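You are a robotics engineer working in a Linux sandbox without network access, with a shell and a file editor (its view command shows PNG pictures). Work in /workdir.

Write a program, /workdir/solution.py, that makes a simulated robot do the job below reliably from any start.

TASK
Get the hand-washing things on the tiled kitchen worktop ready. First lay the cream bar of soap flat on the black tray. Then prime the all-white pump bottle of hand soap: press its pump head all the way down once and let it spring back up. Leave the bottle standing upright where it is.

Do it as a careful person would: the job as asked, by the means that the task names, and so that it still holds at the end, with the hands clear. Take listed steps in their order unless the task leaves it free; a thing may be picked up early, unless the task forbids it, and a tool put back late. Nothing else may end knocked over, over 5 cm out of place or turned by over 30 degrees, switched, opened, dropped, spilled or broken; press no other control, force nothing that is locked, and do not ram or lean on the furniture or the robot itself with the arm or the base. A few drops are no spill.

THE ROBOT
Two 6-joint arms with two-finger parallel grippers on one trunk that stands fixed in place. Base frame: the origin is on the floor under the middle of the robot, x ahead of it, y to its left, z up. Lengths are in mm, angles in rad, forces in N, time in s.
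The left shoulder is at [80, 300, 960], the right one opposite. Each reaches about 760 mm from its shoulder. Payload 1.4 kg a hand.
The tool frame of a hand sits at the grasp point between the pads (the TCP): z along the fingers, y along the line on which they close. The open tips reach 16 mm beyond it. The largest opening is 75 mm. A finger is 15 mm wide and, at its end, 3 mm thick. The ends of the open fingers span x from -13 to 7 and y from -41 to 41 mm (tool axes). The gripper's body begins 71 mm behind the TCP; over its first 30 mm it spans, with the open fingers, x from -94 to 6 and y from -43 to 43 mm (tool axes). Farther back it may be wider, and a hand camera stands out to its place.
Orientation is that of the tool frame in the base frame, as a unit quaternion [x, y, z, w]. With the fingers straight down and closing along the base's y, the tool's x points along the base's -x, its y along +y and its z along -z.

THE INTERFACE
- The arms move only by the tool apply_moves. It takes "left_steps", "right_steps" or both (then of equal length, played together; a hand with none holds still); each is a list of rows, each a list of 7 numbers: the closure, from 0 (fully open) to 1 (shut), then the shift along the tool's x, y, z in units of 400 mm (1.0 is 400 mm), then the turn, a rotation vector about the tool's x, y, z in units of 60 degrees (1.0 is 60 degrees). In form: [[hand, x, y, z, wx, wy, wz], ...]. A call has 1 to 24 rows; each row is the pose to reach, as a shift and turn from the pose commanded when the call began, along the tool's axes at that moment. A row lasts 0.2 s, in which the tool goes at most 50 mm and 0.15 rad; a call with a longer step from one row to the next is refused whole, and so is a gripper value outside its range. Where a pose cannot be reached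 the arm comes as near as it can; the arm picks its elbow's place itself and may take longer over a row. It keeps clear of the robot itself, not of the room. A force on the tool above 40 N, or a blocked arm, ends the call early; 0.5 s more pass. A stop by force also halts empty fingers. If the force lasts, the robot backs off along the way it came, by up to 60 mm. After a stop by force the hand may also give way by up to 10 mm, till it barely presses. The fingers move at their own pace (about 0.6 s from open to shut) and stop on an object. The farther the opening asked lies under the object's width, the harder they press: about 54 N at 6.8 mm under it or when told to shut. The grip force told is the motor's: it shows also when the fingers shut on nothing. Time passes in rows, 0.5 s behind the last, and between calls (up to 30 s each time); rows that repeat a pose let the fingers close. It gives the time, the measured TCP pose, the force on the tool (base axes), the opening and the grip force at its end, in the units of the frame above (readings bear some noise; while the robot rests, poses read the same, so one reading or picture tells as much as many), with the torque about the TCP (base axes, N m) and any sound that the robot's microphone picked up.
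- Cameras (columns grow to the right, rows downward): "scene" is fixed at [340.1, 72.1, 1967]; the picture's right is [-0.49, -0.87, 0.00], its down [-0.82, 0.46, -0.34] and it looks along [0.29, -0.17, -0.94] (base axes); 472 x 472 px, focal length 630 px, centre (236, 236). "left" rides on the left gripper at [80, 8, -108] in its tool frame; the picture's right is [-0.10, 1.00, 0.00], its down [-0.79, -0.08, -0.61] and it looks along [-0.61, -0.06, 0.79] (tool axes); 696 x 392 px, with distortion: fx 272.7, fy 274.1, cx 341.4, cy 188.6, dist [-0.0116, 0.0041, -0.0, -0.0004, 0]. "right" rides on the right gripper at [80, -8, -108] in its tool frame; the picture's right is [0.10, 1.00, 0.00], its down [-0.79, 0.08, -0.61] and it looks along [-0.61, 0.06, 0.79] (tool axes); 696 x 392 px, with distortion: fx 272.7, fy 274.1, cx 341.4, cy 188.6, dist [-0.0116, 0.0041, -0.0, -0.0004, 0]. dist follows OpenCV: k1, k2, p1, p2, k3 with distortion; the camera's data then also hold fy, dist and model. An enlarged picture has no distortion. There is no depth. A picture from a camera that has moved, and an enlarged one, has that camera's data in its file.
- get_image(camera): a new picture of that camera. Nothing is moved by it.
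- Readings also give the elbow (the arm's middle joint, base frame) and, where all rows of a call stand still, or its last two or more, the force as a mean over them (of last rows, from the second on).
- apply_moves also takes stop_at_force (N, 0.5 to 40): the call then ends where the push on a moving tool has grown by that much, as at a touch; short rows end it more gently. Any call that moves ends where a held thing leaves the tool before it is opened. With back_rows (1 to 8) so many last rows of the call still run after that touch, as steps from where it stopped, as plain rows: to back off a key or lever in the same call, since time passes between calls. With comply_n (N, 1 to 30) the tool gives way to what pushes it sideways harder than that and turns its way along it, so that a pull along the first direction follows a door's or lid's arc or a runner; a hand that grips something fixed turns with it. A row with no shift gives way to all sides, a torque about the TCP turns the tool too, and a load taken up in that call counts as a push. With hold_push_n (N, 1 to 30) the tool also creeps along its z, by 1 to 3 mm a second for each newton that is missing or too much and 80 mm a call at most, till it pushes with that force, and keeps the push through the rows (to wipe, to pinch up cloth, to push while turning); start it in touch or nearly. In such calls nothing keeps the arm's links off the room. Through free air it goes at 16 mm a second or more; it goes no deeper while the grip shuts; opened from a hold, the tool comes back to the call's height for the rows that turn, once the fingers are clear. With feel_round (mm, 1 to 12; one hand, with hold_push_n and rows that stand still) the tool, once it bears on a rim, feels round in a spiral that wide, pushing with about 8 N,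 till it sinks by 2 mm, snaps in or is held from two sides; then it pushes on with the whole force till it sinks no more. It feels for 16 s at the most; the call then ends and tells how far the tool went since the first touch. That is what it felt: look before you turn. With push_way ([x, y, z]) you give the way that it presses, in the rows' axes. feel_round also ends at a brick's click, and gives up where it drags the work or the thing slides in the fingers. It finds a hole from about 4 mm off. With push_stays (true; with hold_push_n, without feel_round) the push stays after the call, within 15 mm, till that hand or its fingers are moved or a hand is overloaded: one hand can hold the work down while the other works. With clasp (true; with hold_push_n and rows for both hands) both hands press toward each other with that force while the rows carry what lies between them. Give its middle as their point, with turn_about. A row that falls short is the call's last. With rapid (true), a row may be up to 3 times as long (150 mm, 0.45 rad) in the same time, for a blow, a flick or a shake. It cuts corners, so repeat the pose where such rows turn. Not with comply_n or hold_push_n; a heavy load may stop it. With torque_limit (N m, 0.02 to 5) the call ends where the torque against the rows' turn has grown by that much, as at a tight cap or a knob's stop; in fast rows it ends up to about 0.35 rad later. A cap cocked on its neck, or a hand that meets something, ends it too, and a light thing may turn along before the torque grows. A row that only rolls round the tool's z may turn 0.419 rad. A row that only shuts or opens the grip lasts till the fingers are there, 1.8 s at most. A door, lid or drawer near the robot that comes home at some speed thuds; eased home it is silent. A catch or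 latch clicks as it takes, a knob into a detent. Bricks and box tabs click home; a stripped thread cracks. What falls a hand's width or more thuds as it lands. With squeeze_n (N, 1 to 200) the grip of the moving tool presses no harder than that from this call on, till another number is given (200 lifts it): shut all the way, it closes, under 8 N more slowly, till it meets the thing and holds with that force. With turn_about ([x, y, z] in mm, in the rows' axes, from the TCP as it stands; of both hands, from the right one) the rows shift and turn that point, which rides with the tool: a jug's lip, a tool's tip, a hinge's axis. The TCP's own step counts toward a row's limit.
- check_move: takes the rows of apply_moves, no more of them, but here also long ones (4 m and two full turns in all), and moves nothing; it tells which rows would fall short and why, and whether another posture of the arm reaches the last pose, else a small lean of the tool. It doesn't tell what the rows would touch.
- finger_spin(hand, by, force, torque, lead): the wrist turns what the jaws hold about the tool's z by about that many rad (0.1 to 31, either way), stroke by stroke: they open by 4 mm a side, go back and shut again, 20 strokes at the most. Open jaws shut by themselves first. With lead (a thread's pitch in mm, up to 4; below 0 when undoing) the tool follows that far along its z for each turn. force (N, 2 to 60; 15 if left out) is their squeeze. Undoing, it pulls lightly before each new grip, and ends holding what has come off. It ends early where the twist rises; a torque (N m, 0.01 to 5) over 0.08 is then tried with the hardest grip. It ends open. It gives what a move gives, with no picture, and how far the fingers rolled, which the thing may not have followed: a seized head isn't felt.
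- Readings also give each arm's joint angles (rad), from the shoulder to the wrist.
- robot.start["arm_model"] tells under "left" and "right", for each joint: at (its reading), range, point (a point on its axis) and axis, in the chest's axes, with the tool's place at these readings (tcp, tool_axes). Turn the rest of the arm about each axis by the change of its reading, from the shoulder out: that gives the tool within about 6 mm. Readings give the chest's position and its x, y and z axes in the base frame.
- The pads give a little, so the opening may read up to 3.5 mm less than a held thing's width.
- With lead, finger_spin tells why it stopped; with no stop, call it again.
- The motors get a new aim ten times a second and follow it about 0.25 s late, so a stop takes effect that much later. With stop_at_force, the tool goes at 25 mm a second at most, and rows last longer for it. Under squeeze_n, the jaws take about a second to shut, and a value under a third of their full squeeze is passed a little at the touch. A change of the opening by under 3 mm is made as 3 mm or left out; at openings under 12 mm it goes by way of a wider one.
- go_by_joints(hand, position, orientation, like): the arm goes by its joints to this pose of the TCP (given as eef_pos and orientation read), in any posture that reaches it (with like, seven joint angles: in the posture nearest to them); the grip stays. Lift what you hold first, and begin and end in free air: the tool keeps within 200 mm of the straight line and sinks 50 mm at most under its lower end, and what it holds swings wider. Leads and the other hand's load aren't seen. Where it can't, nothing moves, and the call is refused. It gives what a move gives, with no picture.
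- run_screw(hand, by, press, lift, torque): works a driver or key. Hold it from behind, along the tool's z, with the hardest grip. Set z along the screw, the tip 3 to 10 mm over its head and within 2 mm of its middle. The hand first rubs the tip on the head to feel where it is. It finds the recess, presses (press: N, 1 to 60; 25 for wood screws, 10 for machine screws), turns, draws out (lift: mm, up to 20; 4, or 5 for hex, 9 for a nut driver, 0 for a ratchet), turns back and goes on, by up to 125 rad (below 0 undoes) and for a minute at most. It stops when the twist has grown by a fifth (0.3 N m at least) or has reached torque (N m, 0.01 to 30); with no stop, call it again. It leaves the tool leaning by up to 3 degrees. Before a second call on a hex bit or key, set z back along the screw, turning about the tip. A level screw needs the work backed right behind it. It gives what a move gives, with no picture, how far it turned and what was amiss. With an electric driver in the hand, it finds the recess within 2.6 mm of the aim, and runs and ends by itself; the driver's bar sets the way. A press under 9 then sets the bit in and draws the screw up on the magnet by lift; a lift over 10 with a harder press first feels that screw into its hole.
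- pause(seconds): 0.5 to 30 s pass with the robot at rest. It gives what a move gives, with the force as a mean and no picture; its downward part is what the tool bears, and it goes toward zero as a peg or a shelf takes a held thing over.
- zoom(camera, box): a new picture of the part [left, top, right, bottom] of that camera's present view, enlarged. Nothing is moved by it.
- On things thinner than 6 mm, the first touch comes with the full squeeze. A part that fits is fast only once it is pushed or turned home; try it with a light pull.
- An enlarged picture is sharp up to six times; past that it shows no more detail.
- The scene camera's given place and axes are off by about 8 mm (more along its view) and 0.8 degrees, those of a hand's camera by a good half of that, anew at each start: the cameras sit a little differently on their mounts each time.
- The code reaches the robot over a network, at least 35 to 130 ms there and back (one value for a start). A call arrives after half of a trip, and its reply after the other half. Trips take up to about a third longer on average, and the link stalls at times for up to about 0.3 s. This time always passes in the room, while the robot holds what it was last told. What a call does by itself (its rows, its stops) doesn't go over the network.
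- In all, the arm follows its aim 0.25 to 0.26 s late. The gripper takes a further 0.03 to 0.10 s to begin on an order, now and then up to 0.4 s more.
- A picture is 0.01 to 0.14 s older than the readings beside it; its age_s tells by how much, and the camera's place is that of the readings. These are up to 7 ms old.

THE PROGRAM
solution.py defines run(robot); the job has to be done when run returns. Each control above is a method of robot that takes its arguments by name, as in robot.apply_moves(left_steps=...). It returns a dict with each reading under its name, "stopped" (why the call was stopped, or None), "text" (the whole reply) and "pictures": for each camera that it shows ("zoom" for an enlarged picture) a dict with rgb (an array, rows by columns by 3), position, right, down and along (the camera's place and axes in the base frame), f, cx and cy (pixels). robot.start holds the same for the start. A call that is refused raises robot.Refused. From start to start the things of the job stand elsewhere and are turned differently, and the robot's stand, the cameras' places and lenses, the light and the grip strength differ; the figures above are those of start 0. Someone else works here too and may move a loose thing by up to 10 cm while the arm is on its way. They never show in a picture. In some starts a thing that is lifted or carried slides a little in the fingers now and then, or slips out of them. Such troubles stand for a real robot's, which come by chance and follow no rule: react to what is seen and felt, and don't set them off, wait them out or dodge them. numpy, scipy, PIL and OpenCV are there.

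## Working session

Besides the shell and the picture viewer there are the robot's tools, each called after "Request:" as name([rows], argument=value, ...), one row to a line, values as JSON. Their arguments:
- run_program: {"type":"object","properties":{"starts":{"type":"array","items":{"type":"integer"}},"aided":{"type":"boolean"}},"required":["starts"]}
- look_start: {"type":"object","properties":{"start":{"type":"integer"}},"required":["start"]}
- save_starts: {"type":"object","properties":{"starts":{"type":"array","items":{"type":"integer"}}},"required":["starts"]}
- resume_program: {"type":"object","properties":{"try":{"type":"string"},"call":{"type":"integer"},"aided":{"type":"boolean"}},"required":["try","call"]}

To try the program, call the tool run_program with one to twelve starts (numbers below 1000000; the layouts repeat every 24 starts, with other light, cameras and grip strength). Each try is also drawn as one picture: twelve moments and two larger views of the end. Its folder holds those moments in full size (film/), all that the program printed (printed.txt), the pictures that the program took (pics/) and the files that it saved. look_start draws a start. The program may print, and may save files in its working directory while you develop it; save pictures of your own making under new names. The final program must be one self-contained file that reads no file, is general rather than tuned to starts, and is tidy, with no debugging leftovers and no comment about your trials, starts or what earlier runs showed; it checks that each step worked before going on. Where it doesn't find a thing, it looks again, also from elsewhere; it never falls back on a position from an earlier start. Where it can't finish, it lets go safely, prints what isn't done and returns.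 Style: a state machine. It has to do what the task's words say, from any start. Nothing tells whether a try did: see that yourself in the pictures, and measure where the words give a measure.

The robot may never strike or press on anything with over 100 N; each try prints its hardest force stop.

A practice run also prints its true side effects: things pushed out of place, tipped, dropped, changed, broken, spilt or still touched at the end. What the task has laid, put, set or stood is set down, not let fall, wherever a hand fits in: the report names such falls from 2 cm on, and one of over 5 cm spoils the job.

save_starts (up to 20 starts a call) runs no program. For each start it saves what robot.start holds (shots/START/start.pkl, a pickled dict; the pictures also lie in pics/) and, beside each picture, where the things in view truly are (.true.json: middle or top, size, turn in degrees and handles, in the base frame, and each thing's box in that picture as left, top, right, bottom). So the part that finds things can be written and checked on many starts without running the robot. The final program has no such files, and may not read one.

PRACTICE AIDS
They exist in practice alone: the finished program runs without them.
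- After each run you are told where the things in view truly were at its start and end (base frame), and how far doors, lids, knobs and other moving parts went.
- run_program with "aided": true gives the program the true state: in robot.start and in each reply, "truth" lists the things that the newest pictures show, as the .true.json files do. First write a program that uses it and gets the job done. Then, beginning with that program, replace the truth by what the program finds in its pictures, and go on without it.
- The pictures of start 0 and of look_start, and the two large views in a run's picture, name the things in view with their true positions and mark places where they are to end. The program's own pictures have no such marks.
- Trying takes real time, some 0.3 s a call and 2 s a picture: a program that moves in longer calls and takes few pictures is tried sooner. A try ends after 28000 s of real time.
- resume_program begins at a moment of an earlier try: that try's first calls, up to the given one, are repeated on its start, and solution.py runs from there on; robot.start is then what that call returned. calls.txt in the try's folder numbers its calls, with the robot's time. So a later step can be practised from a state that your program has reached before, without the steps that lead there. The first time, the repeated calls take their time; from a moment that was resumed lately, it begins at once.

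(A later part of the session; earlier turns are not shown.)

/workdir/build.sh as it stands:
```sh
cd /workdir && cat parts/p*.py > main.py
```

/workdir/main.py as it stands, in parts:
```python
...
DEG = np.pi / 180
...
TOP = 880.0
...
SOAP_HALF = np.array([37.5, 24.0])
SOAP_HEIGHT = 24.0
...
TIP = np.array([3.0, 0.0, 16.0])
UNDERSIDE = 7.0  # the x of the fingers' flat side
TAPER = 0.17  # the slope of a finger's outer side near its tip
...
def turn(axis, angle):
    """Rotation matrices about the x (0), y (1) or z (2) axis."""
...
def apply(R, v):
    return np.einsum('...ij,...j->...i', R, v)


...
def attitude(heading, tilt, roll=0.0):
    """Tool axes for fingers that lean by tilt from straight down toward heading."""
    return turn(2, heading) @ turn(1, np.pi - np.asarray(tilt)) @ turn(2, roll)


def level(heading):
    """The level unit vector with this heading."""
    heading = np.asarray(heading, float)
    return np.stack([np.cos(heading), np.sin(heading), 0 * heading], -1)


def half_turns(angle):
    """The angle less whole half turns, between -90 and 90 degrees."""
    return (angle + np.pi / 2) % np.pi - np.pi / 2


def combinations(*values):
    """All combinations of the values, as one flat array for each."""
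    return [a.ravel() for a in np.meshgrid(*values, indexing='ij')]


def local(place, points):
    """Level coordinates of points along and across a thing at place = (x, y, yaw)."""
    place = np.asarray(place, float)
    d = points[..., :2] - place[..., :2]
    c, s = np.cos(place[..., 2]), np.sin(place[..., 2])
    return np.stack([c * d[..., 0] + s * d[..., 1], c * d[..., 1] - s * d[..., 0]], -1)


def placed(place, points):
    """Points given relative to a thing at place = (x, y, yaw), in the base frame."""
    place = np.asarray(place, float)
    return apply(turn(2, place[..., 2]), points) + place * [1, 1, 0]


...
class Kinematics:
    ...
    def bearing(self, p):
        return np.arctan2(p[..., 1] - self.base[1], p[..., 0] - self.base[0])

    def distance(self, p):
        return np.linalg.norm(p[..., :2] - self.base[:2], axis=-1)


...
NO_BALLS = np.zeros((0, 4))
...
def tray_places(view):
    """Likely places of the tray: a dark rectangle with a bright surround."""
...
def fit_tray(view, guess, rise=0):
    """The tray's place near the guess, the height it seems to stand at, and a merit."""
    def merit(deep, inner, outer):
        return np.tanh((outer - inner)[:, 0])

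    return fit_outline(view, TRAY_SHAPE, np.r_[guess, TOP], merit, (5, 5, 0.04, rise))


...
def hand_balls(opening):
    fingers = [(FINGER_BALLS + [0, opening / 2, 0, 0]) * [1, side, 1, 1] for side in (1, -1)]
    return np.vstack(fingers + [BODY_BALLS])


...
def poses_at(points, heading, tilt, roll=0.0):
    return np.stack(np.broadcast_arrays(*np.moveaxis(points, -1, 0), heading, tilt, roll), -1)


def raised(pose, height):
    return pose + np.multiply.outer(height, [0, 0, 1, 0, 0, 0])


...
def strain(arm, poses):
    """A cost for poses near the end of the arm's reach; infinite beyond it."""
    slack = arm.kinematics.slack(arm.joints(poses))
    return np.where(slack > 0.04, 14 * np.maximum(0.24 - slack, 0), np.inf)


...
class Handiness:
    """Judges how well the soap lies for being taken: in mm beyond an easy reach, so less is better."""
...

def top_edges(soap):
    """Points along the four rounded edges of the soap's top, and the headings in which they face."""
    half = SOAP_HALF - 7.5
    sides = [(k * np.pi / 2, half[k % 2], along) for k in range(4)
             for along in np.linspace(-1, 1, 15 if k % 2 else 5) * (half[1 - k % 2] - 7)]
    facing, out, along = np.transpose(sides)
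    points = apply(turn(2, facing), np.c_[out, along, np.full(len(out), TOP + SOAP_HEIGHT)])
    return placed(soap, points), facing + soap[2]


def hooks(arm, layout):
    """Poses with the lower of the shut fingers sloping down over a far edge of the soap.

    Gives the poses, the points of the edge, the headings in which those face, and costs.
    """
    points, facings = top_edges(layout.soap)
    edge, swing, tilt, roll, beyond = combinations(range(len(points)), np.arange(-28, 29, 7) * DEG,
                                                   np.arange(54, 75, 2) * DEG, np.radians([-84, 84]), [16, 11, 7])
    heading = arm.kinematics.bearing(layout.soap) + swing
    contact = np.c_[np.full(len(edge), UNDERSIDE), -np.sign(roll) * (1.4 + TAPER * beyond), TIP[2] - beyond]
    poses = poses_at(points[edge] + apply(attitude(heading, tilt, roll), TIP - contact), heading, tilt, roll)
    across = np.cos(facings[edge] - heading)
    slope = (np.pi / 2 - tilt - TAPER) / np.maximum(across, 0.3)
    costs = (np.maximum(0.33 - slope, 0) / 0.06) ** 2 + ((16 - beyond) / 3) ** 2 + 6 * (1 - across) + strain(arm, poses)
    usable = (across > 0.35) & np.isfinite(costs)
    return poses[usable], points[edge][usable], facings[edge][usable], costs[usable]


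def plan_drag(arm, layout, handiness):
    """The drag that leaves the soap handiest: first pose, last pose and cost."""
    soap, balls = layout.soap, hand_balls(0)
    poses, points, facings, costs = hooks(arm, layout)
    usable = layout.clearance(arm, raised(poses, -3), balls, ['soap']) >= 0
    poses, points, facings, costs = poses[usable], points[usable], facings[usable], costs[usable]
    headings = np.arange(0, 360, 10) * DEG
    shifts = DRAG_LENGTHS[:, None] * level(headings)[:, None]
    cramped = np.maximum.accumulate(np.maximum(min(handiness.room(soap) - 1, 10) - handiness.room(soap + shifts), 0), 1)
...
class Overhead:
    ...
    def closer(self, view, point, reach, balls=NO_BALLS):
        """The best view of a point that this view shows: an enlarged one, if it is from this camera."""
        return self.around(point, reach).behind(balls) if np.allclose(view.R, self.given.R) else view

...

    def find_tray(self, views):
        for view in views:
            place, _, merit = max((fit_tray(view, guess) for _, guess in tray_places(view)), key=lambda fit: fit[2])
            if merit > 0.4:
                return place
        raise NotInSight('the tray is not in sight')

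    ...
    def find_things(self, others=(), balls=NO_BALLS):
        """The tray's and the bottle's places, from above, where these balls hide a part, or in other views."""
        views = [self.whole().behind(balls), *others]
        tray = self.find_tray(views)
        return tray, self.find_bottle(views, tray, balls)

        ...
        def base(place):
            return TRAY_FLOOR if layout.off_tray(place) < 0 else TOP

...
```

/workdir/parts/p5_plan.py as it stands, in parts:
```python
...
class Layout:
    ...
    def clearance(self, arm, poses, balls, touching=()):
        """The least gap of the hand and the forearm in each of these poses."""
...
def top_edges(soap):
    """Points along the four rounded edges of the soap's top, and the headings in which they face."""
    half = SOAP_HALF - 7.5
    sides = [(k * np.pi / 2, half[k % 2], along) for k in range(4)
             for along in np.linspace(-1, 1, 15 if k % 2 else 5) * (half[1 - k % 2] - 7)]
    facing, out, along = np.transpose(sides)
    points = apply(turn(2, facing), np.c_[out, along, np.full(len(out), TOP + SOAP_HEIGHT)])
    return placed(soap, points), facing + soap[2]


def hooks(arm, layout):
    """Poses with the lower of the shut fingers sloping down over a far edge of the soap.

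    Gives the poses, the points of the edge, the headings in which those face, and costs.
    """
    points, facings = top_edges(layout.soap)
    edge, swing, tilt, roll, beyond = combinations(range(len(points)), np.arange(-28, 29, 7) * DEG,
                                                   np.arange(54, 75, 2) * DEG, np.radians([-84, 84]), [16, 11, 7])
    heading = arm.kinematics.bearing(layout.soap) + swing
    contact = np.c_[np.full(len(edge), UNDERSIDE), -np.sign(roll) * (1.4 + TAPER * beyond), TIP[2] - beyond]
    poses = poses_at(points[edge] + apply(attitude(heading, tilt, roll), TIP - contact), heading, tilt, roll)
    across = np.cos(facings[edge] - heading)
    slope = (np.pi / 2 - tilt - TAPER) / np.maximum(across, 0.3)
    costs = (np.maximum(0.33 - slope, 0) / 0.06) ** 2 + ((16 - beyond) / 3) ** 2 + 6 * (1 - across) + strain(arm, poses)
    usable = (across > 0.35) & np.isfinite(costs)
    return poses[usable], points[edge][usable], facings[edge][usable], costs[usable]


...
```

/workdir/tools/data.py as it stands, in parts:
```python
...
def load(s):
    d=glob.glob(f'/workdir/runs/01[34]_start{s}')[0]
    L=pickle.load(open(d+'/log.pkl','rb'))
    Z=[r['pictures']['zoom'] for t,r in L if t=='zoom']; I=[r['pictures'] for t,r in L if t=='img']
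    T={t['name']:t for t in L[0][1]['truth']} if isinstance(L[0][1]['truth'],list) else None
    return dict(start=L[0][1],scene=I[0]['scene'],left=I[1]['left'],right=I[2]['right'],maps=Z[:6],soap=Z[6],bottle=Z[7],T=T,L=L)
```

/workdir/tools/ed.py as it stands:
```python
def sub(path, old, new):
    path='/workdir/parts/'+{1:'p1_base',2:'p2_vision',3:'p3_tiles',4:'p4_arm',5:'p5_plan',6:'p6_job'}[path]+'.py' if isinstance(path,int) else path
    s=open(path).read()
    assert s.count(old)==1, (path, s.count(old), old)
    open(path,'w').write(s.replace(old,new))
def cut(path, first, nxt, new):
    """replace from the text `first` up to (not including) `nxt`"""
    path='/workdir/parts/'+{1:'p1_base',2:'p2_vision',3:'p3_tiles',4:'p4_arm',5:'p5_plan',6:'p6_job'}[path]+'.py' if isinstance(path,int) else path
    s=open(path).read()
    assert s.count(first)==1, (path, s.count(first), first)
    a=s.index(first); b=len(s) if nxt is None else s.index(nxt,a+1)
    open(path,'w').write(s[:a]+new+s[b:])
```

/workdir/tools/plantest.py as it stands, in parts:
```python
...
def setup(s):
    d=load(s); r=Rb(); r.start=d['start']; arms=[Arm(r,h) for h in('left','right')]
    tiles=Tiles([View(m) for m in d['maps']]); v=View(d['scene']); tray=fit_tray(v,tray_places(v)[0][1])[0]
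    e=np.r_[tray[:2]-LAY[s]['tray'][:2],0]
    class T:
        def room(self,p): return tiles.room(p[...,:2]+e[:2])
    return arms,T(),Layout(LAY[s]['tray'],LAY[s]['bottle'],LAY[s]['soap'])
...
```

```bash
cd /workdir/tools && cat > mc.py <<'E'
from plantest import *
from multiprocessing import Pool
def shifted(arms,rng,sd=10):
    for a in arms:
        o=np.r_[rng.normal(0,sd),rng.normal(0,sd*0.7),0]; a.base_offset=(lambda o=o:o)
def one(s):
    arms,tiles,L=setup(s); d=[a.kinematics.distance(L.soap) for a in arms]
    out=f'{s} '+' '.join('%.0f/%.0f'%(a.kinematics.distance(L.soap),half_turns(L.soap[2]-a.kinematics.bearing(L.soap))/DEG) for a in arms)
    if min(d)<715: return out
    H=Handiness(arms,L,tiles); rng=np.random.default_rng(s); r=[]
    for k in range(30):
        shifted(arms,rng); r.append(min(plan_drag(a,L,H)[2] for a in arms))
    return out+f'  no plan {np.isinf(r).sum()}/30'
if __name__=='__main__':
    for o in Pool(2).imap(one,range(24)): print(o,flush=True)
E
timeout 570 python3 mc.py
```

```text
0 635/-35 702/-88
1 516/8 652/-53
2 606/67 686/12
3 616/1 684/-54
4 639/46 684/-8
5 526/-12 640/-73
6 672/-37 675/-90
7 629/12 733/-40
8 721/-84 851/52  no plan 0/30
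9 775/86 765/40  no plan 3/30
10 671/-37 725/-88
11 672/-30 706/-82
12 587/-88 740/40
13 641/58 704/5
14 730/84 815/39  no plan 0/30
15 573/-43 647/79
16 610/-18 671/-74
17 558/-67 646/54
18 679/-15 610/-70
19 632/44 787/-5
20 646/84 782/36
21 594/-45 705/80
22 659/6 745/-45
23 606/79 705/26
```

```bash
cd /workdir/tools && cat > d4.py <<'E'
import pickle,glob,sys,os,numpy as np
sys.path[:0]=['/workdir']
import main
seen={}
for f in sorted(glob.glob('/workdir/runs/*/log.pkl')):
    s=int(f.split('start')[1].split('/')[0])
    try: log=pickle.load(open(f,'rb'))
    except Exception as e: continue
    st=[e for e in log if e[0]=='start']
    if not st or not st[0][1].get('truth'): continue
    t0={t['name']:np.r_[t['centre']] for t in st[0][1]['truth']}
    touched=False; res={}
    for e in log:
        if e[0]=='call':
            r=e[3]
            for t in r.get('truth') or []:
                n=t['name']
                if n in t0 and n not in res and n in('bar of soap','hand soap bottle','lacquer tray') and np.linalg.norm(np.r_[t['centre']]-t0[n])>20:
                    near=min(np.linalg.norm(np.r_[r[h+'_eef_pos']]-t0[n]) for h in('left','right'))
                    res[n]=(t0[n],np.r_[t['centre']],touched)
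            if 'bar of soap' in t0 and min(np.linalg.norm(np.r_[r[h+'_eef_pos']]-t0['bar of soap']) for h in('left','right'))<45: touched=True
    seen.setdefault(s,{})
    for n,(a,b,tc) in res.items():
        if n!='bar of soap' or not tc: seen[s][n]=(a,b)
print(len(seen),'starts')
d=lambda p:min(np.hypot(p[0]-60,p[1]-y) for y in(300,-300))
for s,v in sorted(seen.items()):
    for n,(a,b) in v.items(): print(s,s%24,n,a,b-a,'dist %.0f -> %.0f'%(d(a),d(b)))
E
timeout 570 python3 d4.py
```

```text
Traceback (most recent call last):
  File "/workdir/tools/d4.py", line 11, in <module>
    t0={t['name']:np.r_[t['centre']] for t in st[0][1]['truth']}
                        ~^^^^^^^^^^
KeyError: 'centre'
```

```bash
cd /workdir/tools && sed -i "s/for t in st\[0\]\[1\]\['truth'\]}/for t in st[0][1]['truth'] if 'centre' in t}/; s/if n in t0 and n not in res/if 'centre' in t and n in t0 and n not in res/" d4.py && timeout 570 python3 d4.py
```

```text
Traceback (most recent call last):
  File "/workdir/tools/d4.py", line 21, in <module>
    if 'bar of soap' in t0 and min(np.linalg.norm(np.r_[r[h+'_eef_pos']]-t0['bar of soap']) for h in('left','right'))<45: touched=True
                               ~~~^^^^^^^^^^^^^^^^^^^^^^^^^^^^^^^^^^^^^^^^^^^^^^^^^^^^^^^^^^^^^^^^^^^^^^^^^^^^^^^^^^^
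  File "/workdir/tools/d4.py", line 21, in <genexpr>
    if 'bar of soap' in t0 and min(np.linalg.norm(np.r_[r[h+'_eef_pos']]-t0['bar of soap']) for h in('left','right'))<45: touched=True
                                                        ~^^^^^^^^^^^^^^
KeyError: 'left_eef_pos'
```

```bash
cd /workdir/tools && python3 - <<'E'
s=open('d4.py').read()
s=s.replace("                    near=min(np.linalg.norm(np.r_[r[h+'_eef_pos']]-t0[n]) for h in('left','right'))\n","")
s=s.replace("if 'bar of soap' in t0 and min","if 'bar of soap' in t0 and 'left_eef_pos' in r and min")
open('d4.py','w').write(s)
E
timeout 570 python3 d4.py
```

```text
48 starts
0 0 lacquer tray [ 729. -204.  889.] [30. -9.  0.] dist 676 -> 704
0 0 hand soap bottle [ 732. -154.  957.] [-154.   18.  -43.] dist 688 -> 543
1 1 hand soap bottle [ 712. -163.  957.] [-30. -40.   5.] dist 666 -> 630
2 2 bar of soap [627.  86. 892.] [-23. -39.   0.] dist 606 -> 600
3 3 bar of soap [633.  73. 892.] [-51.  -8.   0.] dist 616 -> 572
3 3 hand soap bottle [ 647. -263.  957.] [-34. -66. -37.] dist 588 -> 554
6 6 bar of soap [663.   4. 892.] [-44. -23.   0.] dist 672 -> 626
6 6 hand soap bottle [ 580. -178.  958.] [ -8. -22.   0.] dist 534 -> 522
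8 8 bar of soap [769. 171. 892.] [-34. -75.   0.] dist 721 -> 705
9 9 hand soap bottle [ 645. -198.  957.] [26.  8.  0.] dist 594 -> 621
11 11 bar of soap [679.  39. 892.] [-44.  82.   0.] dist 672 -> 602
12 12 bar of soap [632. 170. 892.] [-35. -18.   0.] dist 587 -> 557
13 13 bar of soap [658.  71. 892.] [ 2. 47.  0.] dist 640 -> 627
14 14 hand soap bottle [ 748. -108.  957.] [-97.  16. -33.] dist 714 -> 627
14 14 bar of soap [765. 109. 892.] [-17. -45.   0.] dist 730 -> 727
15 15 bar of soap [587.  75. 892.] [-37. -39.   0.] dist 573 -> 557
18 18 bar of soap [627. -74. 892.] [56. -6.  0.] dist 610 -> 661
20 20 bar of soap [691. 161. 892.] [-21.   4.   0.] dist 646 -> 625
22 22 hand soap bottle [ 806. -185.  957.] [-22.  -8.   2.] dist 755 -> 732
23 23 bar of soap [635. 108. 892.] [90. -3.  0.] dist 606 -> 693
75 3 bar of soap [633.  73. 892.] [-7. 51.  0.] dist 616 -> 593
123 3 bar of soap [633.  73. 892.] [ 73. -66.   0.] dist 616 -> 709
1064 8 bar of soap [769. 171. 892.] [-92. -35.   0.] dist 721 -> 638
2400 0 bar of soap [654.  75. 892.] [ 1. 62.  0.] dist 635 -> 617
2402 2 bar of soap [627.  86. 892.] [-44. -76.   0.] dist 606 -> 598
2404 4 bar of soap [648.  49. 892.] [-44.  60.   0.] dist 639 -> 577
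2405 5 bar of soap [551. 111. 893.] [ 17. -55.  -1.] dist 526 -> 564
2408 8 bar of soap [769. 171. 892.] [ 38. -72.   0.] dist 721 -> 774
2410 10 bar of soap [688.  63. 892.] [-28. -85.   0.] dist 671 -> 661
```

```bash
cd /workdir/tools && cat > d5.py <<'E'
from plantest import *
arms,tiles,L=setup(8); a=arms[0]
for th in range(0,91,10):
    best=0
    for d in range(700,830,3):
        L.soap=np.r_[a.kinematics.base[:2]+d*level(-0.15)[:2],-0.15+th*DEG]
        P=hooks(a,L)[0]
        if len(P) and (L.clearance(a,raised(P,-3),hand_balls(0),['soap'])>=0).any(): best=d
    print(th,best,end=' | ')
print()
E
python3 d5.py; cp ../parts/p5_plan.py /tmp/p5_old.py; python3 - <<'E'
import sys; sys.path.insert(0,'/workdir/tools')
from ed import *
sub(5,"for along in np.linspace(-1, 1, 15 if k % 2 else 5) * (half[1 - k % 2] - 7)]","for along in np.linspace(-1, 1, 17 if k % 2 else 5) * (half[1 - k % 2] - 4)]")
sub(5,"np.arange(-28, 29, 7) * DEG,\n                                                   np.arange(54, 75, 2) * DEG, np.radians([-84, 84]), [16, 11, 7])","np.arange(-35, 36, 5) * DEG,\n                                                   np.arange(54, 77, 2) * DEG, np.radians([-84, 84]), [16, 11, 7, 4])")
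E
sh ../build.sh; python3 d5.py; cat > d6.py <<'E'
from replay import *
j=pickle.load(open('jobs/058_start2409.pkl','rb')); L=j.layout; H=Handiness(j.arms,L,j.tiles)
for a in j.arms:
    t=time.time(); f,l,c=plan_drag(a,L,H); print(a.hand,c,time.time()-t); 
    if f is not None: print(f*P6,l*P6,local(L.soap,f[:3]))
E
python3 d6.py; grep -E '> drag|soap \[|TROUB| drag \[' -A0 ../runs/058_start2408/trace.txt | cut -c1-200
```

```text
0 793 | 10 790 | 20 784 | 30 781 | 40 775 | 50 772 | 60 766 | 70 766 | 80 772 | 90 778 | 
0 799 | 10 796 | 20 793 | 30 790 | 40 784 | 50 778 | 60 772 | 70 775 | 80 781 | 90 784 | 
left 249.34082036918602 0.1103675365447998
[750.2 -19.  905.4 -52.3  76.   84. ] [760.5   9.2 905.4 -52.3  76.   84. ] [-35.3   9.9]
right 115.72618660858699 0.21408438682556152
[782.  -27.6 905.1  -6.8  72.   84. ] [624.4   0.1 905.1  -6.8  72.   84. ] [-27.8 -22.1]
   soap [763.2 168.8  86.9] tray [ 619.3 -198.2  125.7] bottle [ 650.4 -240.2   35.5] | true [769. 171. 892. -94.   0.] [ 623. -199.  890.  -55.    0.] [ 652. -240.  957. -145.    0.] 20s
--
   soap [763.3 168.8  87. ] tray [ 619.4 -198.1  125.8] bottle [ 650.4 -240.2  125.4] | true [769. 171. 892. -94.   0.] [ 623. -199.  890.  -55.    0.] [ 652. -240.  957. -145.    0.] 8s
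--
> drag 48 left  [[793.4 161.2 901.  -24.6  64.   84. ]
--
    54 soap [ 3.5 -3.1 -8.6] -1.49 0.18
--
    56 drag [ -8.3   1.3 -21.1  -0.6  -3.6  -1.5]
  TROUBLE the finger has slipped off the soap
--
   soap [801.5  98.   89. ] tray [ 619.3 -198.2  125.6] bottle [ 650.4 -240.2  125.5] | true [807.  99. 892. -92.   0.] [ 623. -199.  890.  -55.    0.] [ 652. -240.  957. -145.    0.] 11s
--
> drag 68 left  [[796.2  61.3 904.9 -29.2  74.   84. ]
--
    74 soap [-0.2 -0.5 -0.7] 0.71 0.61
--
    81 drag [-1.4  0.5 -4.   0.  -0.5 -0.2]
    82 drag [-1.8 -9.7 -3.1 -1.   0.3 -0.2]
    83 drag [ -2.5 -12.2  -2.4  -1.4   0.2  -0. ]
    84 drag [ -5.   -8.8 -17.4  -1.3  -2.1  -0.3]
  TROUBLE the finger has slipped off the soap
--
   soap [794.8 108.8  85.6] tray [ 619.3 -198.2  125.7] bottle [ 650.4 -240.2  125.6] | true [800. 110. 892. -95.   0.] [ 623. -199.  890.  -55.    0.] [ 652. -240.  957. -145.    0.] 7s
--
> drag 96 left  [[795.1  69.6 904.1 -35.6  72.   84. ]
--
    102 soap [-0.5 -0.9 -1.1] 0.71 0.5
--
    106 drag [-0.9  0.4 -1.6 -0.1 -0.4 -0.1]
    107 drag [-1.  -8.8 -1.6 -0.9  0.5  0.1]
    108 drag [ -2.5 -12.1  -0.9  -1.5   0.3   0.1]
    109 drag [ -2.5 -12.7  -2.   -1.7   0.5  -0.2]
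--
   soap [784.9 123.9  82.8] tray [ 619.4 -198.1  125.7] bottle [ 650.4 -240.2  125.4] | true [791. 125. 892. -98.   0.] [ 623. -199.  890.  -55.    0.] [ 652. -240.  957. -145.    0.] 9s
--
> drag 120 left  [[810.7 119.7 904.1 -27.7  72.   84. ]
--
    126 soap [-1.5  0.3 -1.1] 0.72 0.29
--
    129 drag [ 0.1 -0.7 -0.9 -0.   0.3 -0.1]
    130 drag [ 1.8  3.2 -2.9  0.2  0.3  0.1]
    131 drag [ 4.   5.5 -3.1  0.4  0.2  0.1]
    132 drag [ 3.5  6.2 -2.8  0.9  0.1  0.5]
    133 drag [ 3.8  6.6 -3.3  1.  -0.   0.6]
    134 drag [ 3.7  5.7 -1.7  0.7  0.3  0.8]
    135 drag [ 2.8  4.9 -2.   0.7  0.1  0.5]
    136 drag [ 3.6  5.5 -1.5  0.7  0.1  0.7]
--
   soap [677.1 108.2  84.6] tray [ 619.3 -198.2  125.6] bottle [ 650.4 -240.2  125.5] | true [682. 110. 892. -97.   0.] [ 623. -199.  890.  -55.    0.] [ 652. -240.  957. -145.    0.] 8s
--
> drag 147 left  [[709.1  98.9 899.9  -3.3  60.   84. ]
--
    153 soap [-1.3 -0.3 -3.5] 0.68 0.39
--
    155 drag [-2.8 -0.2  1.7  0.  -0.6  0.2]
    156 drag [ 4.9 -2.8  2.8 -0.5  1.2 -0.6]
    157 drag [ 5.7 -2.6  3.6 -0.7  1.2 -0.7]
    158 drag [ 5.2 -2.7  2.8 -0.8  0.8 -0.6]
    159 drag [ 5.  -3.   2.8 -1.   1.  -0.6]
    160 drag [ 5.9 -3.   2.6 -1.1  0.8 -0.7]
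    161 drag [ 5.1 -4.4  3.2 -1.2  0.9 -0.4]
--
   soap [546.2 154.8  84. ] tray [ 619.4 -198.1  125.7] bottle [ 650.4 -240.2  125.5] | true [550. 158. 892. -97.   0.] [ 623. -199.  890.  -55.    0.] [ 652. -240.  957. -145.    0.] 17s
--
    183 soap [-0.1  0.   0. ] 0.75 1.0
--
   soap [ 536.8 -160.6  133.3] tray [ 619.4 -198.2  125.7] bottle [ 650.4 -240.3  125.5] | true [ 539. -160.  898.  -47.    0.] [ 623. -199.  890.  -55.    0.] [ 652. -240.  957. -145.    0.] 7s
--
   soap [ 536.8 -160.6  133.5] tray [ 619.5 -198.2  125.6] bottle [ 650.6 -240.1   36.4] | true [ 539. -160.  898.  -47.    0.] [ 623. -199.  890.  -55.    0.] [ 652. -240.  958. -145.    0.] 8s
```

```bash
cd /workdir/tools && python3 - <<'E'
from ed import *
cut(5,"def top_edges(soap):","def plan_drag(",'''def top_edges(soap):
    """Points along the four rounded edges of the soap's top, the headings they face, and their way to a corner."""
    half = SOAP_HALF - 7.5
    sides = [(k * np.pi / 2, half[k % 2], along, half[1 - k % 2] - abs(along)) for k in range(4)
             for along in np.linspace(-1, 1, 17 if k % 2 else 7) * (half[1 - k % 2] - 4)]
    facing, out, along, to_corner = np.transpose(sides)
    points = apply(turn(2, facing), np.c_[out, along, np.full(len(out), TOP + SOAP_HEIGHT)])
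    return placed(soap, points), facing + soap[2], to_corner


def hooks(arm, layout):
    """Poses with the lower of the shut fingers sloping down over a far edge of the soap.

    Gives the poses, the points of the edge, the headings in which those face, and costs.
    """
    points, facings, to_corner = top_edges(layout.soap)
    edge, swing, tilt, roll, beyond = combinations(range(len(points)), np.arange(-35, 36, 5) * DEG,
                                                   np.arange(54, 77, 2) * DEG, np.radians([-84, 84]), [16, 11, 7, 4])
    heading = arm.kinematics.bearing(layout.soap) + swing
    contact = np.c_[np.full(len(edge), UNDERSIDE), -np.sign(roll) * (1.4 + TAPER * beyond), TIP[2] - beyond]
    poses = poses_at(points[edge] + apply(attitude(heading, tilt, roll), TIP - contact), heading, tilt, roll)
    across = np.cos(facings[edge] - heading)
    slope = (np.pi / 2 - tilt - TAPER) / np.maximum(across, 0.3)
    costs = (np.maximum(0.33 - slope, 0) / 0.06) ** 2 + ((16 - beyond) / 3) ** 2 + 6 * (1 - across) + strain(arm, poses)
    costs += np.maximum(7 - to_corner[edge], 0) ** 2
    usable = (across > 0.35) & np.isfinite(costs)
    return poses[usable], points[edge][usable], facings[edge][usable], costs[usable]


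''')
E
sh ../build.sh; python3 d6.py; sed -i 's/range(24))/[8,9,14])/' mc.py; timeout 500 python3 mc.py; cat ../parts/p2*.py
```

```text
left 267.340820369186 0.11653804779052734
[750.2 -19.  905.4 -52.3  76.   84. ] [760.5   9.2 905.4 -52.3  76.   84. ] [-35.3   9.9]
right 121.00980233701642 0.2357494831085205
[782.1 -15.3 905.3  23.2  74.  -84. ] [631.7  39.5 905.3  23.2  74.  -84. ] [-16.9 -16.4]
8 721/-84 851/52  no plan 0/30
9 775/86 765/40  no plan 0/30
14 730/84 815/39  no plan 0/30


# ---------------------------------------------------------------- pictures

NO_BALLS = np.zeros((0, 4))


def blur(image, sigma):
    return cv2.GaussianBlur(image, (0, 0), sigma)


def detail(image, seen, fine, coarse):
    """What a plan shows between two sizes of grain, where it is seen."""
    weight = seen.astype(np.float32)
    a, b = (blur(image * weight, size) / np.maximum(blur(weight, size), 1e-3) for size in (fine, coarse))
    return (a - b) * weight


def sample(image, uv):
    """The image's values at these pixel places."""
    flat = np.reshape(uv, (-1, 2)).astype(np.float32)
    maps = np.resize(flat, (-(-len(flat) // 256), 256, 2))
    values = cv2.remap(image, maps, None, cv2.INTER_LINEAR, borderMode=cv2.BORDER_REPLICATE)
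    return values.reshape((-1,) + image.shape[2:])[:len(flat)].reshape(uv.shape[:-1] + image.shape[2:])


class View:
    """A picture with its camera. Its tones are brightness, blueness and redness, as logarithms."""

    def __init__(self, picture):
        r, g, b = np.moveaxis(np.log(picture['rgb'].astype(np.float32) + 12), -1, 0)
        self.tones = np.dstack([(r + g) / 2, b - (r + g) / 2, r - g])
        self.size = np.array(r.shape[::-1])
        self.p = np.array(picture['position'], float)
        self.R = Rotation.from_matrix(np.c_[picture['right'], picture['down'], picture['along']]).as_matrix()
        self.focal = np.array([picture['f'], picture.get('fy', picture['f'])])
        self.centre = np.array([picture['cx'], picture['cy']]) - 0.5
        self.k1, self.k2 = picture.get('dist', (0, 0))[:2]
        self.hidden = None

    def moved(self, p, R):
        view = copy.copy(self)
        view.p, view.R = p, R
        return view

    def behind(self, balls):
        """The view without what these balls (x, y, z, radius) hide."""
        view = copy.copy(self)
        view.hidden = np.zeros(self.tones.shape[:2], np.float32)
        depths = (balls[:, :3] - self.p) @ self.R[:, 2]
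        for (u, v), radius, depth in zip(self.project(balls[:, :3]), balls[:, 3], depths):
            if depth > radius:
                cv2.circle(view.hidden, (round(u), round(v)), round(self.focal[0] * radius / depth), 1, -1)
        return view

    def stretch(self, xy):
        r2 = np.minimum((xy ** 2).sum(-1, keepdims=True), 4)
        return 1 + self.k1 * r2 + self.k2 * r2 ** 2

    def project(self, points):
        d = (points - self.p) @ self.R
        xy = d[..., :2] / np.maximum(d[..., 2:], 1)
        return xy * self.stretch(xy) * self.focal + self.centre

    def ray(self, uv):
        xy = (uv - self.centre) / self.focal
        xy = xy / self.stretch(xy)
        return np.concatenate([xy, np.ones_like(xy[..., :1])], -1) @ self.R.T

    def shows(self, uv):
        inside = ((uv > 1) & (uv < self.size - 2)).all(-1)
        return inside if self.hidden is None else inside & (sample(self.hidden, uv) == 0)

    def scale(self, point):
        """Pixels to a millimetre at this point."""
        return self.focal[0] / np.linalg.norm(point - self.p)

    def plan(self, points):
        """The tones at these points, and which of them are in view."""
        uv = self.project(points)
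        return sample(self.tones, uv), self.shows(uv)


def ground(step, z):
    """A grid over the part of the worktop that matters."""
    x, y = np.meshgrid(np.arange(420, 1080, step), np.arange(-560, 440, step), indexing='ij')
    return np.dstack([x, y, np.full(x.shape, z)])


def stencil(half, corner, yaw, step, grow=0.0):
    """The cells of a plan that a rounded rectangle covers, grown by some millimetres."""
    n = int((np.hypot(*half) + 30) / step)
    cells = np.dstack(np.meshgrid(*2 * [np.arange(-n, n + 1) * step], indexing='ij'))
    return (outside(local([0, 0, yaw], cells), half, corner) < grow).astype(np.float32)


def mean_under(image, mask):
    return cv2.filter2D(image, -1, mask / mask.sum(), borderType=cv2.BORDER_REPLICATE)


def peaks(scores, points, yaws, count, apart):
    """The best (score, place) pairs in plans of scores, one plan for each yaw."""
    best, which = np.max(scores, 0), np.argmax(scores, 0)
    best[(points[..., 0] < FRONT) | (points[..., 0] > BACK)] = -np.inf
    places = []
    for _ in range(count):
        cell = np.unravel_index(best.argmax(), best.shape)
        places.append((best[cell], np.r_[points[cell][:2], yaws[which[cell]]]))
        best[np.linalg.norm(points - points[cell], axis=-1) < apart] = -np.inf
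    return places


# ---------------------------------------------------------------- finding things

def block(half, corner, low, high, bevel):
    """The corner points of an upright block with rounded edges."""
    rings = []
    for angle in np.radians([0, 45, 90]):
        inset, rise = bevel * (1 - np.cos(angle)), bevel * (1 - np.sin(angle))
        rings += [outline(half - inset, max(corner - inset, 0), z) for z in (low + rise, high - rise)]
    return np.concatenate(rings)


def drum(radius, low, high):
    return np.concatenate([outline(np.full(2, radius), radius, z, steps=6) for z in (low, high)])


SOAP_SHAPE = [block(SOAP_HALF, SOAP_CORNER, 0, SOAP_HEIGHT, 9)]
TRAY_SHAPE = [outline(TRAY_HALF - 0.8, TRAY_CORNER, TRAY_RIM - TOP - 2)]
BOTTLE_SHAPE = [block(BOTTLE_HALF, 10, 0, BOTTLE_HEIGHT, 4.4), drum(PUMP_RADIUS, PUMP_HEIGHT - 11, PUMP_HEIGHT),
                drum(13.5, BOTTLE_HEIGHT + 10, BOTTLE_HEIGHT + 24)]
NEAR_BOTTLE_SHAPE = [block(BOTTLE_HALF, 7, BOTTLE_HEIGHT - 45, BOTTLE_HEIGHT + 3, 7), *BOTTLE_SHAPE[1:],
                     drum(4, BOTTLE_HEIGHT, PUMP_HEIGHT - 5), drum(4, 0, SPOUT - 7)[:, ::-1] + (PUMP_HEIGHT - 5) * UP]


def shares(shape):
    """How many points stand for the outline of each part: more for the larger ones."""
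    sizes = np.array([np.linalg.norm(np.ptp(part, axis=0)) for part in shape])
    return np.round((64 + 32 * len(shape)) * sizes / sizes.sum()).astype(int)


def silhouette(view, shape, place, base):
    """Pixels along the outline of a thing made of convex parts, and their outward normals."""
    hulls = []
    for part in shape:
        corners = view.project(placed(place, part) + base * UP).astype(np.float32)
        corners = cv2.convexHull(corners, clockwise=False)[:, 0]
        sides = np.roll(corners, -1, 0) - corners
        lengths = np.linalg.norm(sides, axis=1) + 1e-6
        hulls.append((corners, sides, lengths, sides[:, ::-1] * [1, -1] / lengths[:, None]))
    points, normals = [], []
    for hull, count in zip(hulls, shares(shape)):
        corners, sides, lengths, outward = hull
        ends = np.cumsum(lengths)
        along = (np.arange(count) + 0.5) / count * ends[-1]
        k = np.searchsorted(ends, along)
        uv = corners[k] + sides[k] * (1 - (ends[k] - along) / lengths[k])[:, None]
        seen = view.shows(uv)
        for other in hulls:
            if other is not hull:
                seen &= ((uv[:, None] - other[0]) * other[3]).sum(-1).max(1) > 0
        points.append(uv[seen])
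        normals.append(outward[k][seen])
    return np.concatenate(points), np.concatenate(normals)


def share_in_sight(view, shape, place, base):
    """How much of a thing's outline the view would show."""
    return len(silhouette(view, shape, place, base)[0]) / shares(shape).sum()


def fit_outline(view, shape, guess, merit, spread, offsets=([0], [0], [0], [0]), gaps=(3.5, 1.2)):
    """The place and base height at which the outline has most merit, and that merit.

    The search begins at the guess (x, y, yaw, base height) with all combinations of the offsets.
    merit(deep, inner, outer) judges the tones across the outline, at a coarse and then at a fine gap.
    """
    spread = np.array(spread, float)
    free = np.flatnonzero(spread)
    scale = view.scale(guess[[0, 1, 3]])
    states = list(guess + np.transpose(combinations(*offsets)))
    for gap, keep, share in zip(gaps, (3, 1), (1.0, 0.3)):
        gap = max(gap * scale, 1.3)
        tones = blur(view.tones, gap / 1.5)

        def loss(step, start):
            state = start.copy()
            state[free] += step * spread[free] * share
            uv, normals = silhouette(view, shape, state[:3], state[3])
            if len(uv) < 20:
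                return 0.0
            return -np.mean(merit(*sample(tones, uv + np.multiply.outer([-gap - 3.5 * scale, -gap, gap], normals))))

        simplex = np.vstack([np.zeros(len(free)), np.eye(len(free))])
        fits = []
        for state in sorted(states, key=lambda s: loss(simplex[0], s))[:keep]:
            found = minimize(loss, simplex[0], (state,), 'Nelder-Mead',
                             options=dict(initial_simplex=simplex, xatol=0.06, fatol=1))
            state[free] += found.x * spread[free] * share
            fits.append((found.fun, state))
        least, state = min(fits, key=lambda fit: fit[0])
        states = [state]
    return state[:3], state[3], -least


def contrast(inner, outer):
    """How clearly two sets of tones differ, from 0 to 1."""
    return np.tanh(np.linalg.norm((inner - outer) * [5, 10, 10], axis=-1))


def paleness(view):
    """Judges from 0 to 1 whether tones are paler than the tray and its shadows in this view."""
    dim = np.percentile(view.tones[::4, ::4, 0], [3, 97]) @ [0.65, 0.35]
    return lambda tones: np.clip((tones[..., 0] - dim) / 0.3, 0, 1)


def tray_places(view):
    """Likely places of the tray: a dark rectangle with a bright surround."""
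    points = ground(4.0, TRAY_RIM)
    tones, seen = view.plan(points)
    dark = np.where(seen, tones[..., 0] < np.percentile(tones[seen, 0], 85) - 0.85, 0.5).astype(np.float32)
    yaws = np.arange(0, 180, 4) * DEG
    scores = []
    for yaw in yaws:
        core, inner, outer = (stencil(TRAY_HALF, TRAY_CORNER, yaw, 4.0, grow) for grow in (-25, 0, 20))
        scores.append(mean_under(dark, core) + mean_under(dark, inner - core) - 2 * mean_under(dark, outer - inner))
    return peaks(scores, points, yaws, 2, 80)


def fit_tray(view, guess, rise=0):
    """The tray's place near the guess, the height it seems to stand at, and a merit."""
    def merit(deep, inner, outer):
        return np.tanh((outer - inner)[:, 0])

    return fit_outline(view, TRAY_SHAPE, np.r_[guess, TOP], merit, (5, 5, 0.04, rise))


def tile_tones(view):
    """The usual brightness and blueness of the tiles."""
    tones = view.tones[::4, ::4, :2].reshape(-1, 2)
    return np.median(tones[tones[:, 0] > np.percentile(tones[:, 0], 92) - 0.3], 0)


def soap_places(view):
    """Likely places of the soap: a bright, even patch, as yellow as most tiles and with a darker edge."""
    bright, usual = tile_tones(view)
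    points = ground(2.0, TOP + SOAP_HEIGHT - 5)
    rows, columns = np.nonzero(view.shows(view.project(points)))
    points = points[rows.min():rows.max() + 1, columns.min():columns.max() + 1]
    tones, seen = view.plan(points)
    tones = blur(tones, 0.8)
    yaws = np.arange(0, 180, 15) * DEG
    scores = []
    for yaw in yaws:
        core, whole = (stencil(SOAP_HALF, SOAP_CORNER, yaw, 2.0, grow) for grow in (-4, 2))
        mean = mean_under(tones, core)
        spread = np.sqrt(np.maximum(mean_under(tones ** 2, core) - mean ** 2, 0))
        shade = np.minimum(mean[..., 0] - mean_under(tones[..., 0], whole - core), 0.17)
        odd = np.maximum(np.abs(mean[..., 1] - usual + 0.02) - 0.08, 0) + np.maximum(bright - 0.1 - mean[..., 0], 0) / 2
        scores.append(0.2 * (shade - odd - mean_under(1 - seen.astype(np.float32), core)) - spread @ [0.1, 1, 0.5])
    return peaks(scores, points, yaws, 2, 50)


def fit_soap(view, guess, base, shift=5.0):
    """The soap's place near the guess, and a merit: a smooth top that, on tiles, darkens toward a clear outline."""
    pale = paleness(view)

    def merit(deep, inner, outer):
        if base == TRAY_FLOOR:
            return pale(np.minimum(deep, inner + 0.3)) * contrast(inner, outer) - 0.25
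        shade = (deep - inner) @ [1, 1, 0]
        uneven = (3 * np.maximum(shade - 0.55, 0)) ** 2 + ((inner[:, 1] - np.median(inner[:, 1])) / 0.2) ** 2
        return 0.4 * contrast(inner, outer) + 0.6 * np.tanh(10 * shade) - np.tanh(uneven)

    offsets = np.outer([shift, shift, 0.15], [-1, 0, 1])
    place, _, merit = fit_outline(view, SOAP_SHAPE, np.r_[guess, base], merit, (5, 5, 0.1, 0), (*offsets, [0]))
    top = np.dstack(np.broadcast_arrays(np.arange(-29.0, 30)[:, None], np.arange(-16, 17), base + SOAP_HEIGHT - 2))
    tones, seen = view.plan(placed(place, top))
    return place, merit - 25 * np.abs(detail(tones[..., 1], seen, 1.2, 4)).sum() / max(seen.sum(), 1)


def bottle_merit(view, tray, places):
    """Judges a bottle's outline: pale within and whiter than without, or any edge where the tray may shine."""
    pale = paleness(view)
    on_tray = outside(local(tray, places), TRAY_HALF, TRAY_CORNER)[..., None] < -10

    def merit(deep, inner, outer):
        step = inner - outer
        edge = np.maximum(step @ [1, 4, 0], 0) + 4 * on_tray * np.abs(step[..., 0])
        return pale(np.minimum(deep, inner + 0.3)) * np.tanh(edge)

    return merit


def bottle_places(view, tray):
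    """Likely places of the bottle on and round the tray, found by shifting its outline about some anchors."""
    anchors, steps = ground(44.0, TRAY_FLOOR).reshape(-1, 3), np.arange(-20, 21, 4.0)
    anchors = anchors[outside(local(tray, anchors), TRAY_HALF, TRAY_CORNER) < 70]
    shifts, yaws = np.transpose(combinations(steps, steps, [0])), np.arange(4) * np.pi / 8
    scale = view.scale(np.r_[tray[:2], TOP])
    tones, scores = blur(view.tones, 2 * scale), np.zeros((len(yaws), len(anchors), len(shifts)))
    for j, anchor in enumerate(anchors):
        merit, middle = bottle_merit(view, tray, anchor + shifts), anchor + BOTTLE_HEIGHT / 2 * UP
        for i, yaw in enumerate(yaws):
            uv, normals = silhouette(view, BOTTLE_SHAPE, np.r_[anchor[:2], yaw], TRAY_FLOOR)
            if len(uv) > 50:
                uv = uv[::3] + (view.project(middle + shifts) - view.project(middle))[:, None]
                scores[i, j] = merit(*(sample(tones, uv + d * scale * normals[::3]) for d in (-6.5, -3, 3))).mean(1)
    return peaks(scores, anchors[:, None] + shifts, yaws, 3, 35)


def fit_bottle(view, tray, guess):
    """The bottle's place near the guess, and a merit."""
    offsets = [-6, 0, 6], [-6, 0, 6], np.arange(0, 90, 15) * DEG, [0]
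    place, _, merit = fit_outline(view, BOTTLE_SHAPE, np.r_[guess, TRAY_FLOOR], bottle_merit(view, tray, guess),
                                  (5, 5, 0.1, 0), offsets, (3.5, 2.2))
    return place, merit


def fit_pump(view, head, yaw):
    """The middle of the pump head's top as a hand's camera sees it near the given point, and a merit.

    The spout points across one of the sides of the bottle, which is turned by yaw.
    """
    scale, turns, sizes = view.scale(head), np.arange(4) * np.pi / 2, [1]
    for gap, reach in (2.0, 21), (1.2, 5), (0.8, 2):
        steps = np.arange(-reach, reach + 0.1, 0.6 * gap)
        tones, shifts = blur(view.tones, scale * gap / 2), np.transpose(combinations(steps, steps))
        trials = []
        for spout, size in itertools.product(yaw + turns, sizes):
            point = view.p + (head - view.p) / size
            uv, normals = silhouette(view, NEAR_BOTTLE_SHAPE, np.r_[point[:2], spout], point[2] - PUMP_HEIGHT)
            if len(uv) < 40:
                return head, 0.0
            uv = uv + scale * shifts[:, None]
            inner, outer = (sample(tones, uv + side * scale * gap * normals) for side in (-1, 1))
            odd = inner - np.median(inner, -2, keepdims=True)
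            odd[..., 0] = np.minimum(odd[..., 0] + 0.5, 0) / 2
            merits = ((contrast(inner, outer) - np.tanh((odd ** 2).sum(-1) / 0.15 ** 2)) * view.shows(uv)).mean(1)
            merits -= (shifts ** 2).sum(1) / 60 ** 2
            trials.append((merits.max(), spout, point, shifts[merits.argmax()]))
        merit, yaw, point, shift = max(trials, key=lambda trial: trial[0])
        ray = view.ray(view.project(point) + scale * shift)
        head = view.p + ray * np.linalg.norm(point - view.p) / np.linalg.norm(ray)
        turns, sizes = np.array([-0.07, 0, 0.07]), [0.96, 1, 1.04]
    return head, merit
```

```bash
cd /workdir/tools && python3 - <<'E'
from ed import *
sub(6,"""    def find_tray(self, views):
        for view in views:
            place, _, merit = max((fit_tray(view, guess) for _, guess in tray_places(view)), key=lambda fit: fit[2])
            if merit > 0.4:
                return place
""","""    def find_tray(self, views, balls=NO_BALLS):
        for view in views:
            place, _, merit = max((fit_tray(view, guess) for _, guess in tray_places(view)), key=lambda fit: fit[2])
            if merit > 0.4:
                return fit_tray(self.closer(view, np.r_[place[:2], TOP + 40], 190, balls), place)[0]
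""")
sub(6,"tray = self.find_tray(views)\n","tray = self.find_tray(views, balls)\n")
E
cd .. && sh build.sh && cp tools/sol_dev.py solution.py && cat solution.py && cat tools/summ.py
```

```text
import sys
sys.path.insert(0,'/workdir')
import dev
def run(robot):
    dev.run(robot)
"""one line per run: states, troubles, press"""
import sys,glob,re
for d in sorted(sum([glob.glob(f'/workdir/runs/{a}*') for a in sys.argv[1:]],[]),key=lambda d:(d.split('/')[-1][:3],int(d.split('start')[-1]))):
    out=[]
    for l in open(d+'/trace.txt'):
        w=l.split()
        if l.startswith('>') and w[1] in('pick','push','drag','put','search','give_up','aim'): out.append(w[1]+(w[3][0].upper() if len(w)>3 else ''))
        elif 'TROUBLE' in l: out.append('!'+l.strip()[8:58]+'!')
        elif len(w)>1 and w[1]=='drag': out.append('%d'%round(float(l.split('[')[1].split()[2])))
        elif len(w)>1 and w[1]=='contact': out.append('c'+''.join(l.split('contact')[1].split(']')[0].split()[1:]))
        elif len(w)>1 and w[1]=='pressed': out.append('F'+l.split(']')[1][1:20].strip())
        elif len(w)>1 and w[1]=='drift': out.append('d'+''.join(w[3:]))
        elif 'Traceback' in l: out.append('CRASH')
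    print(d.split('/')[-1].replace('start',''),' '.join(out)[:420])
```

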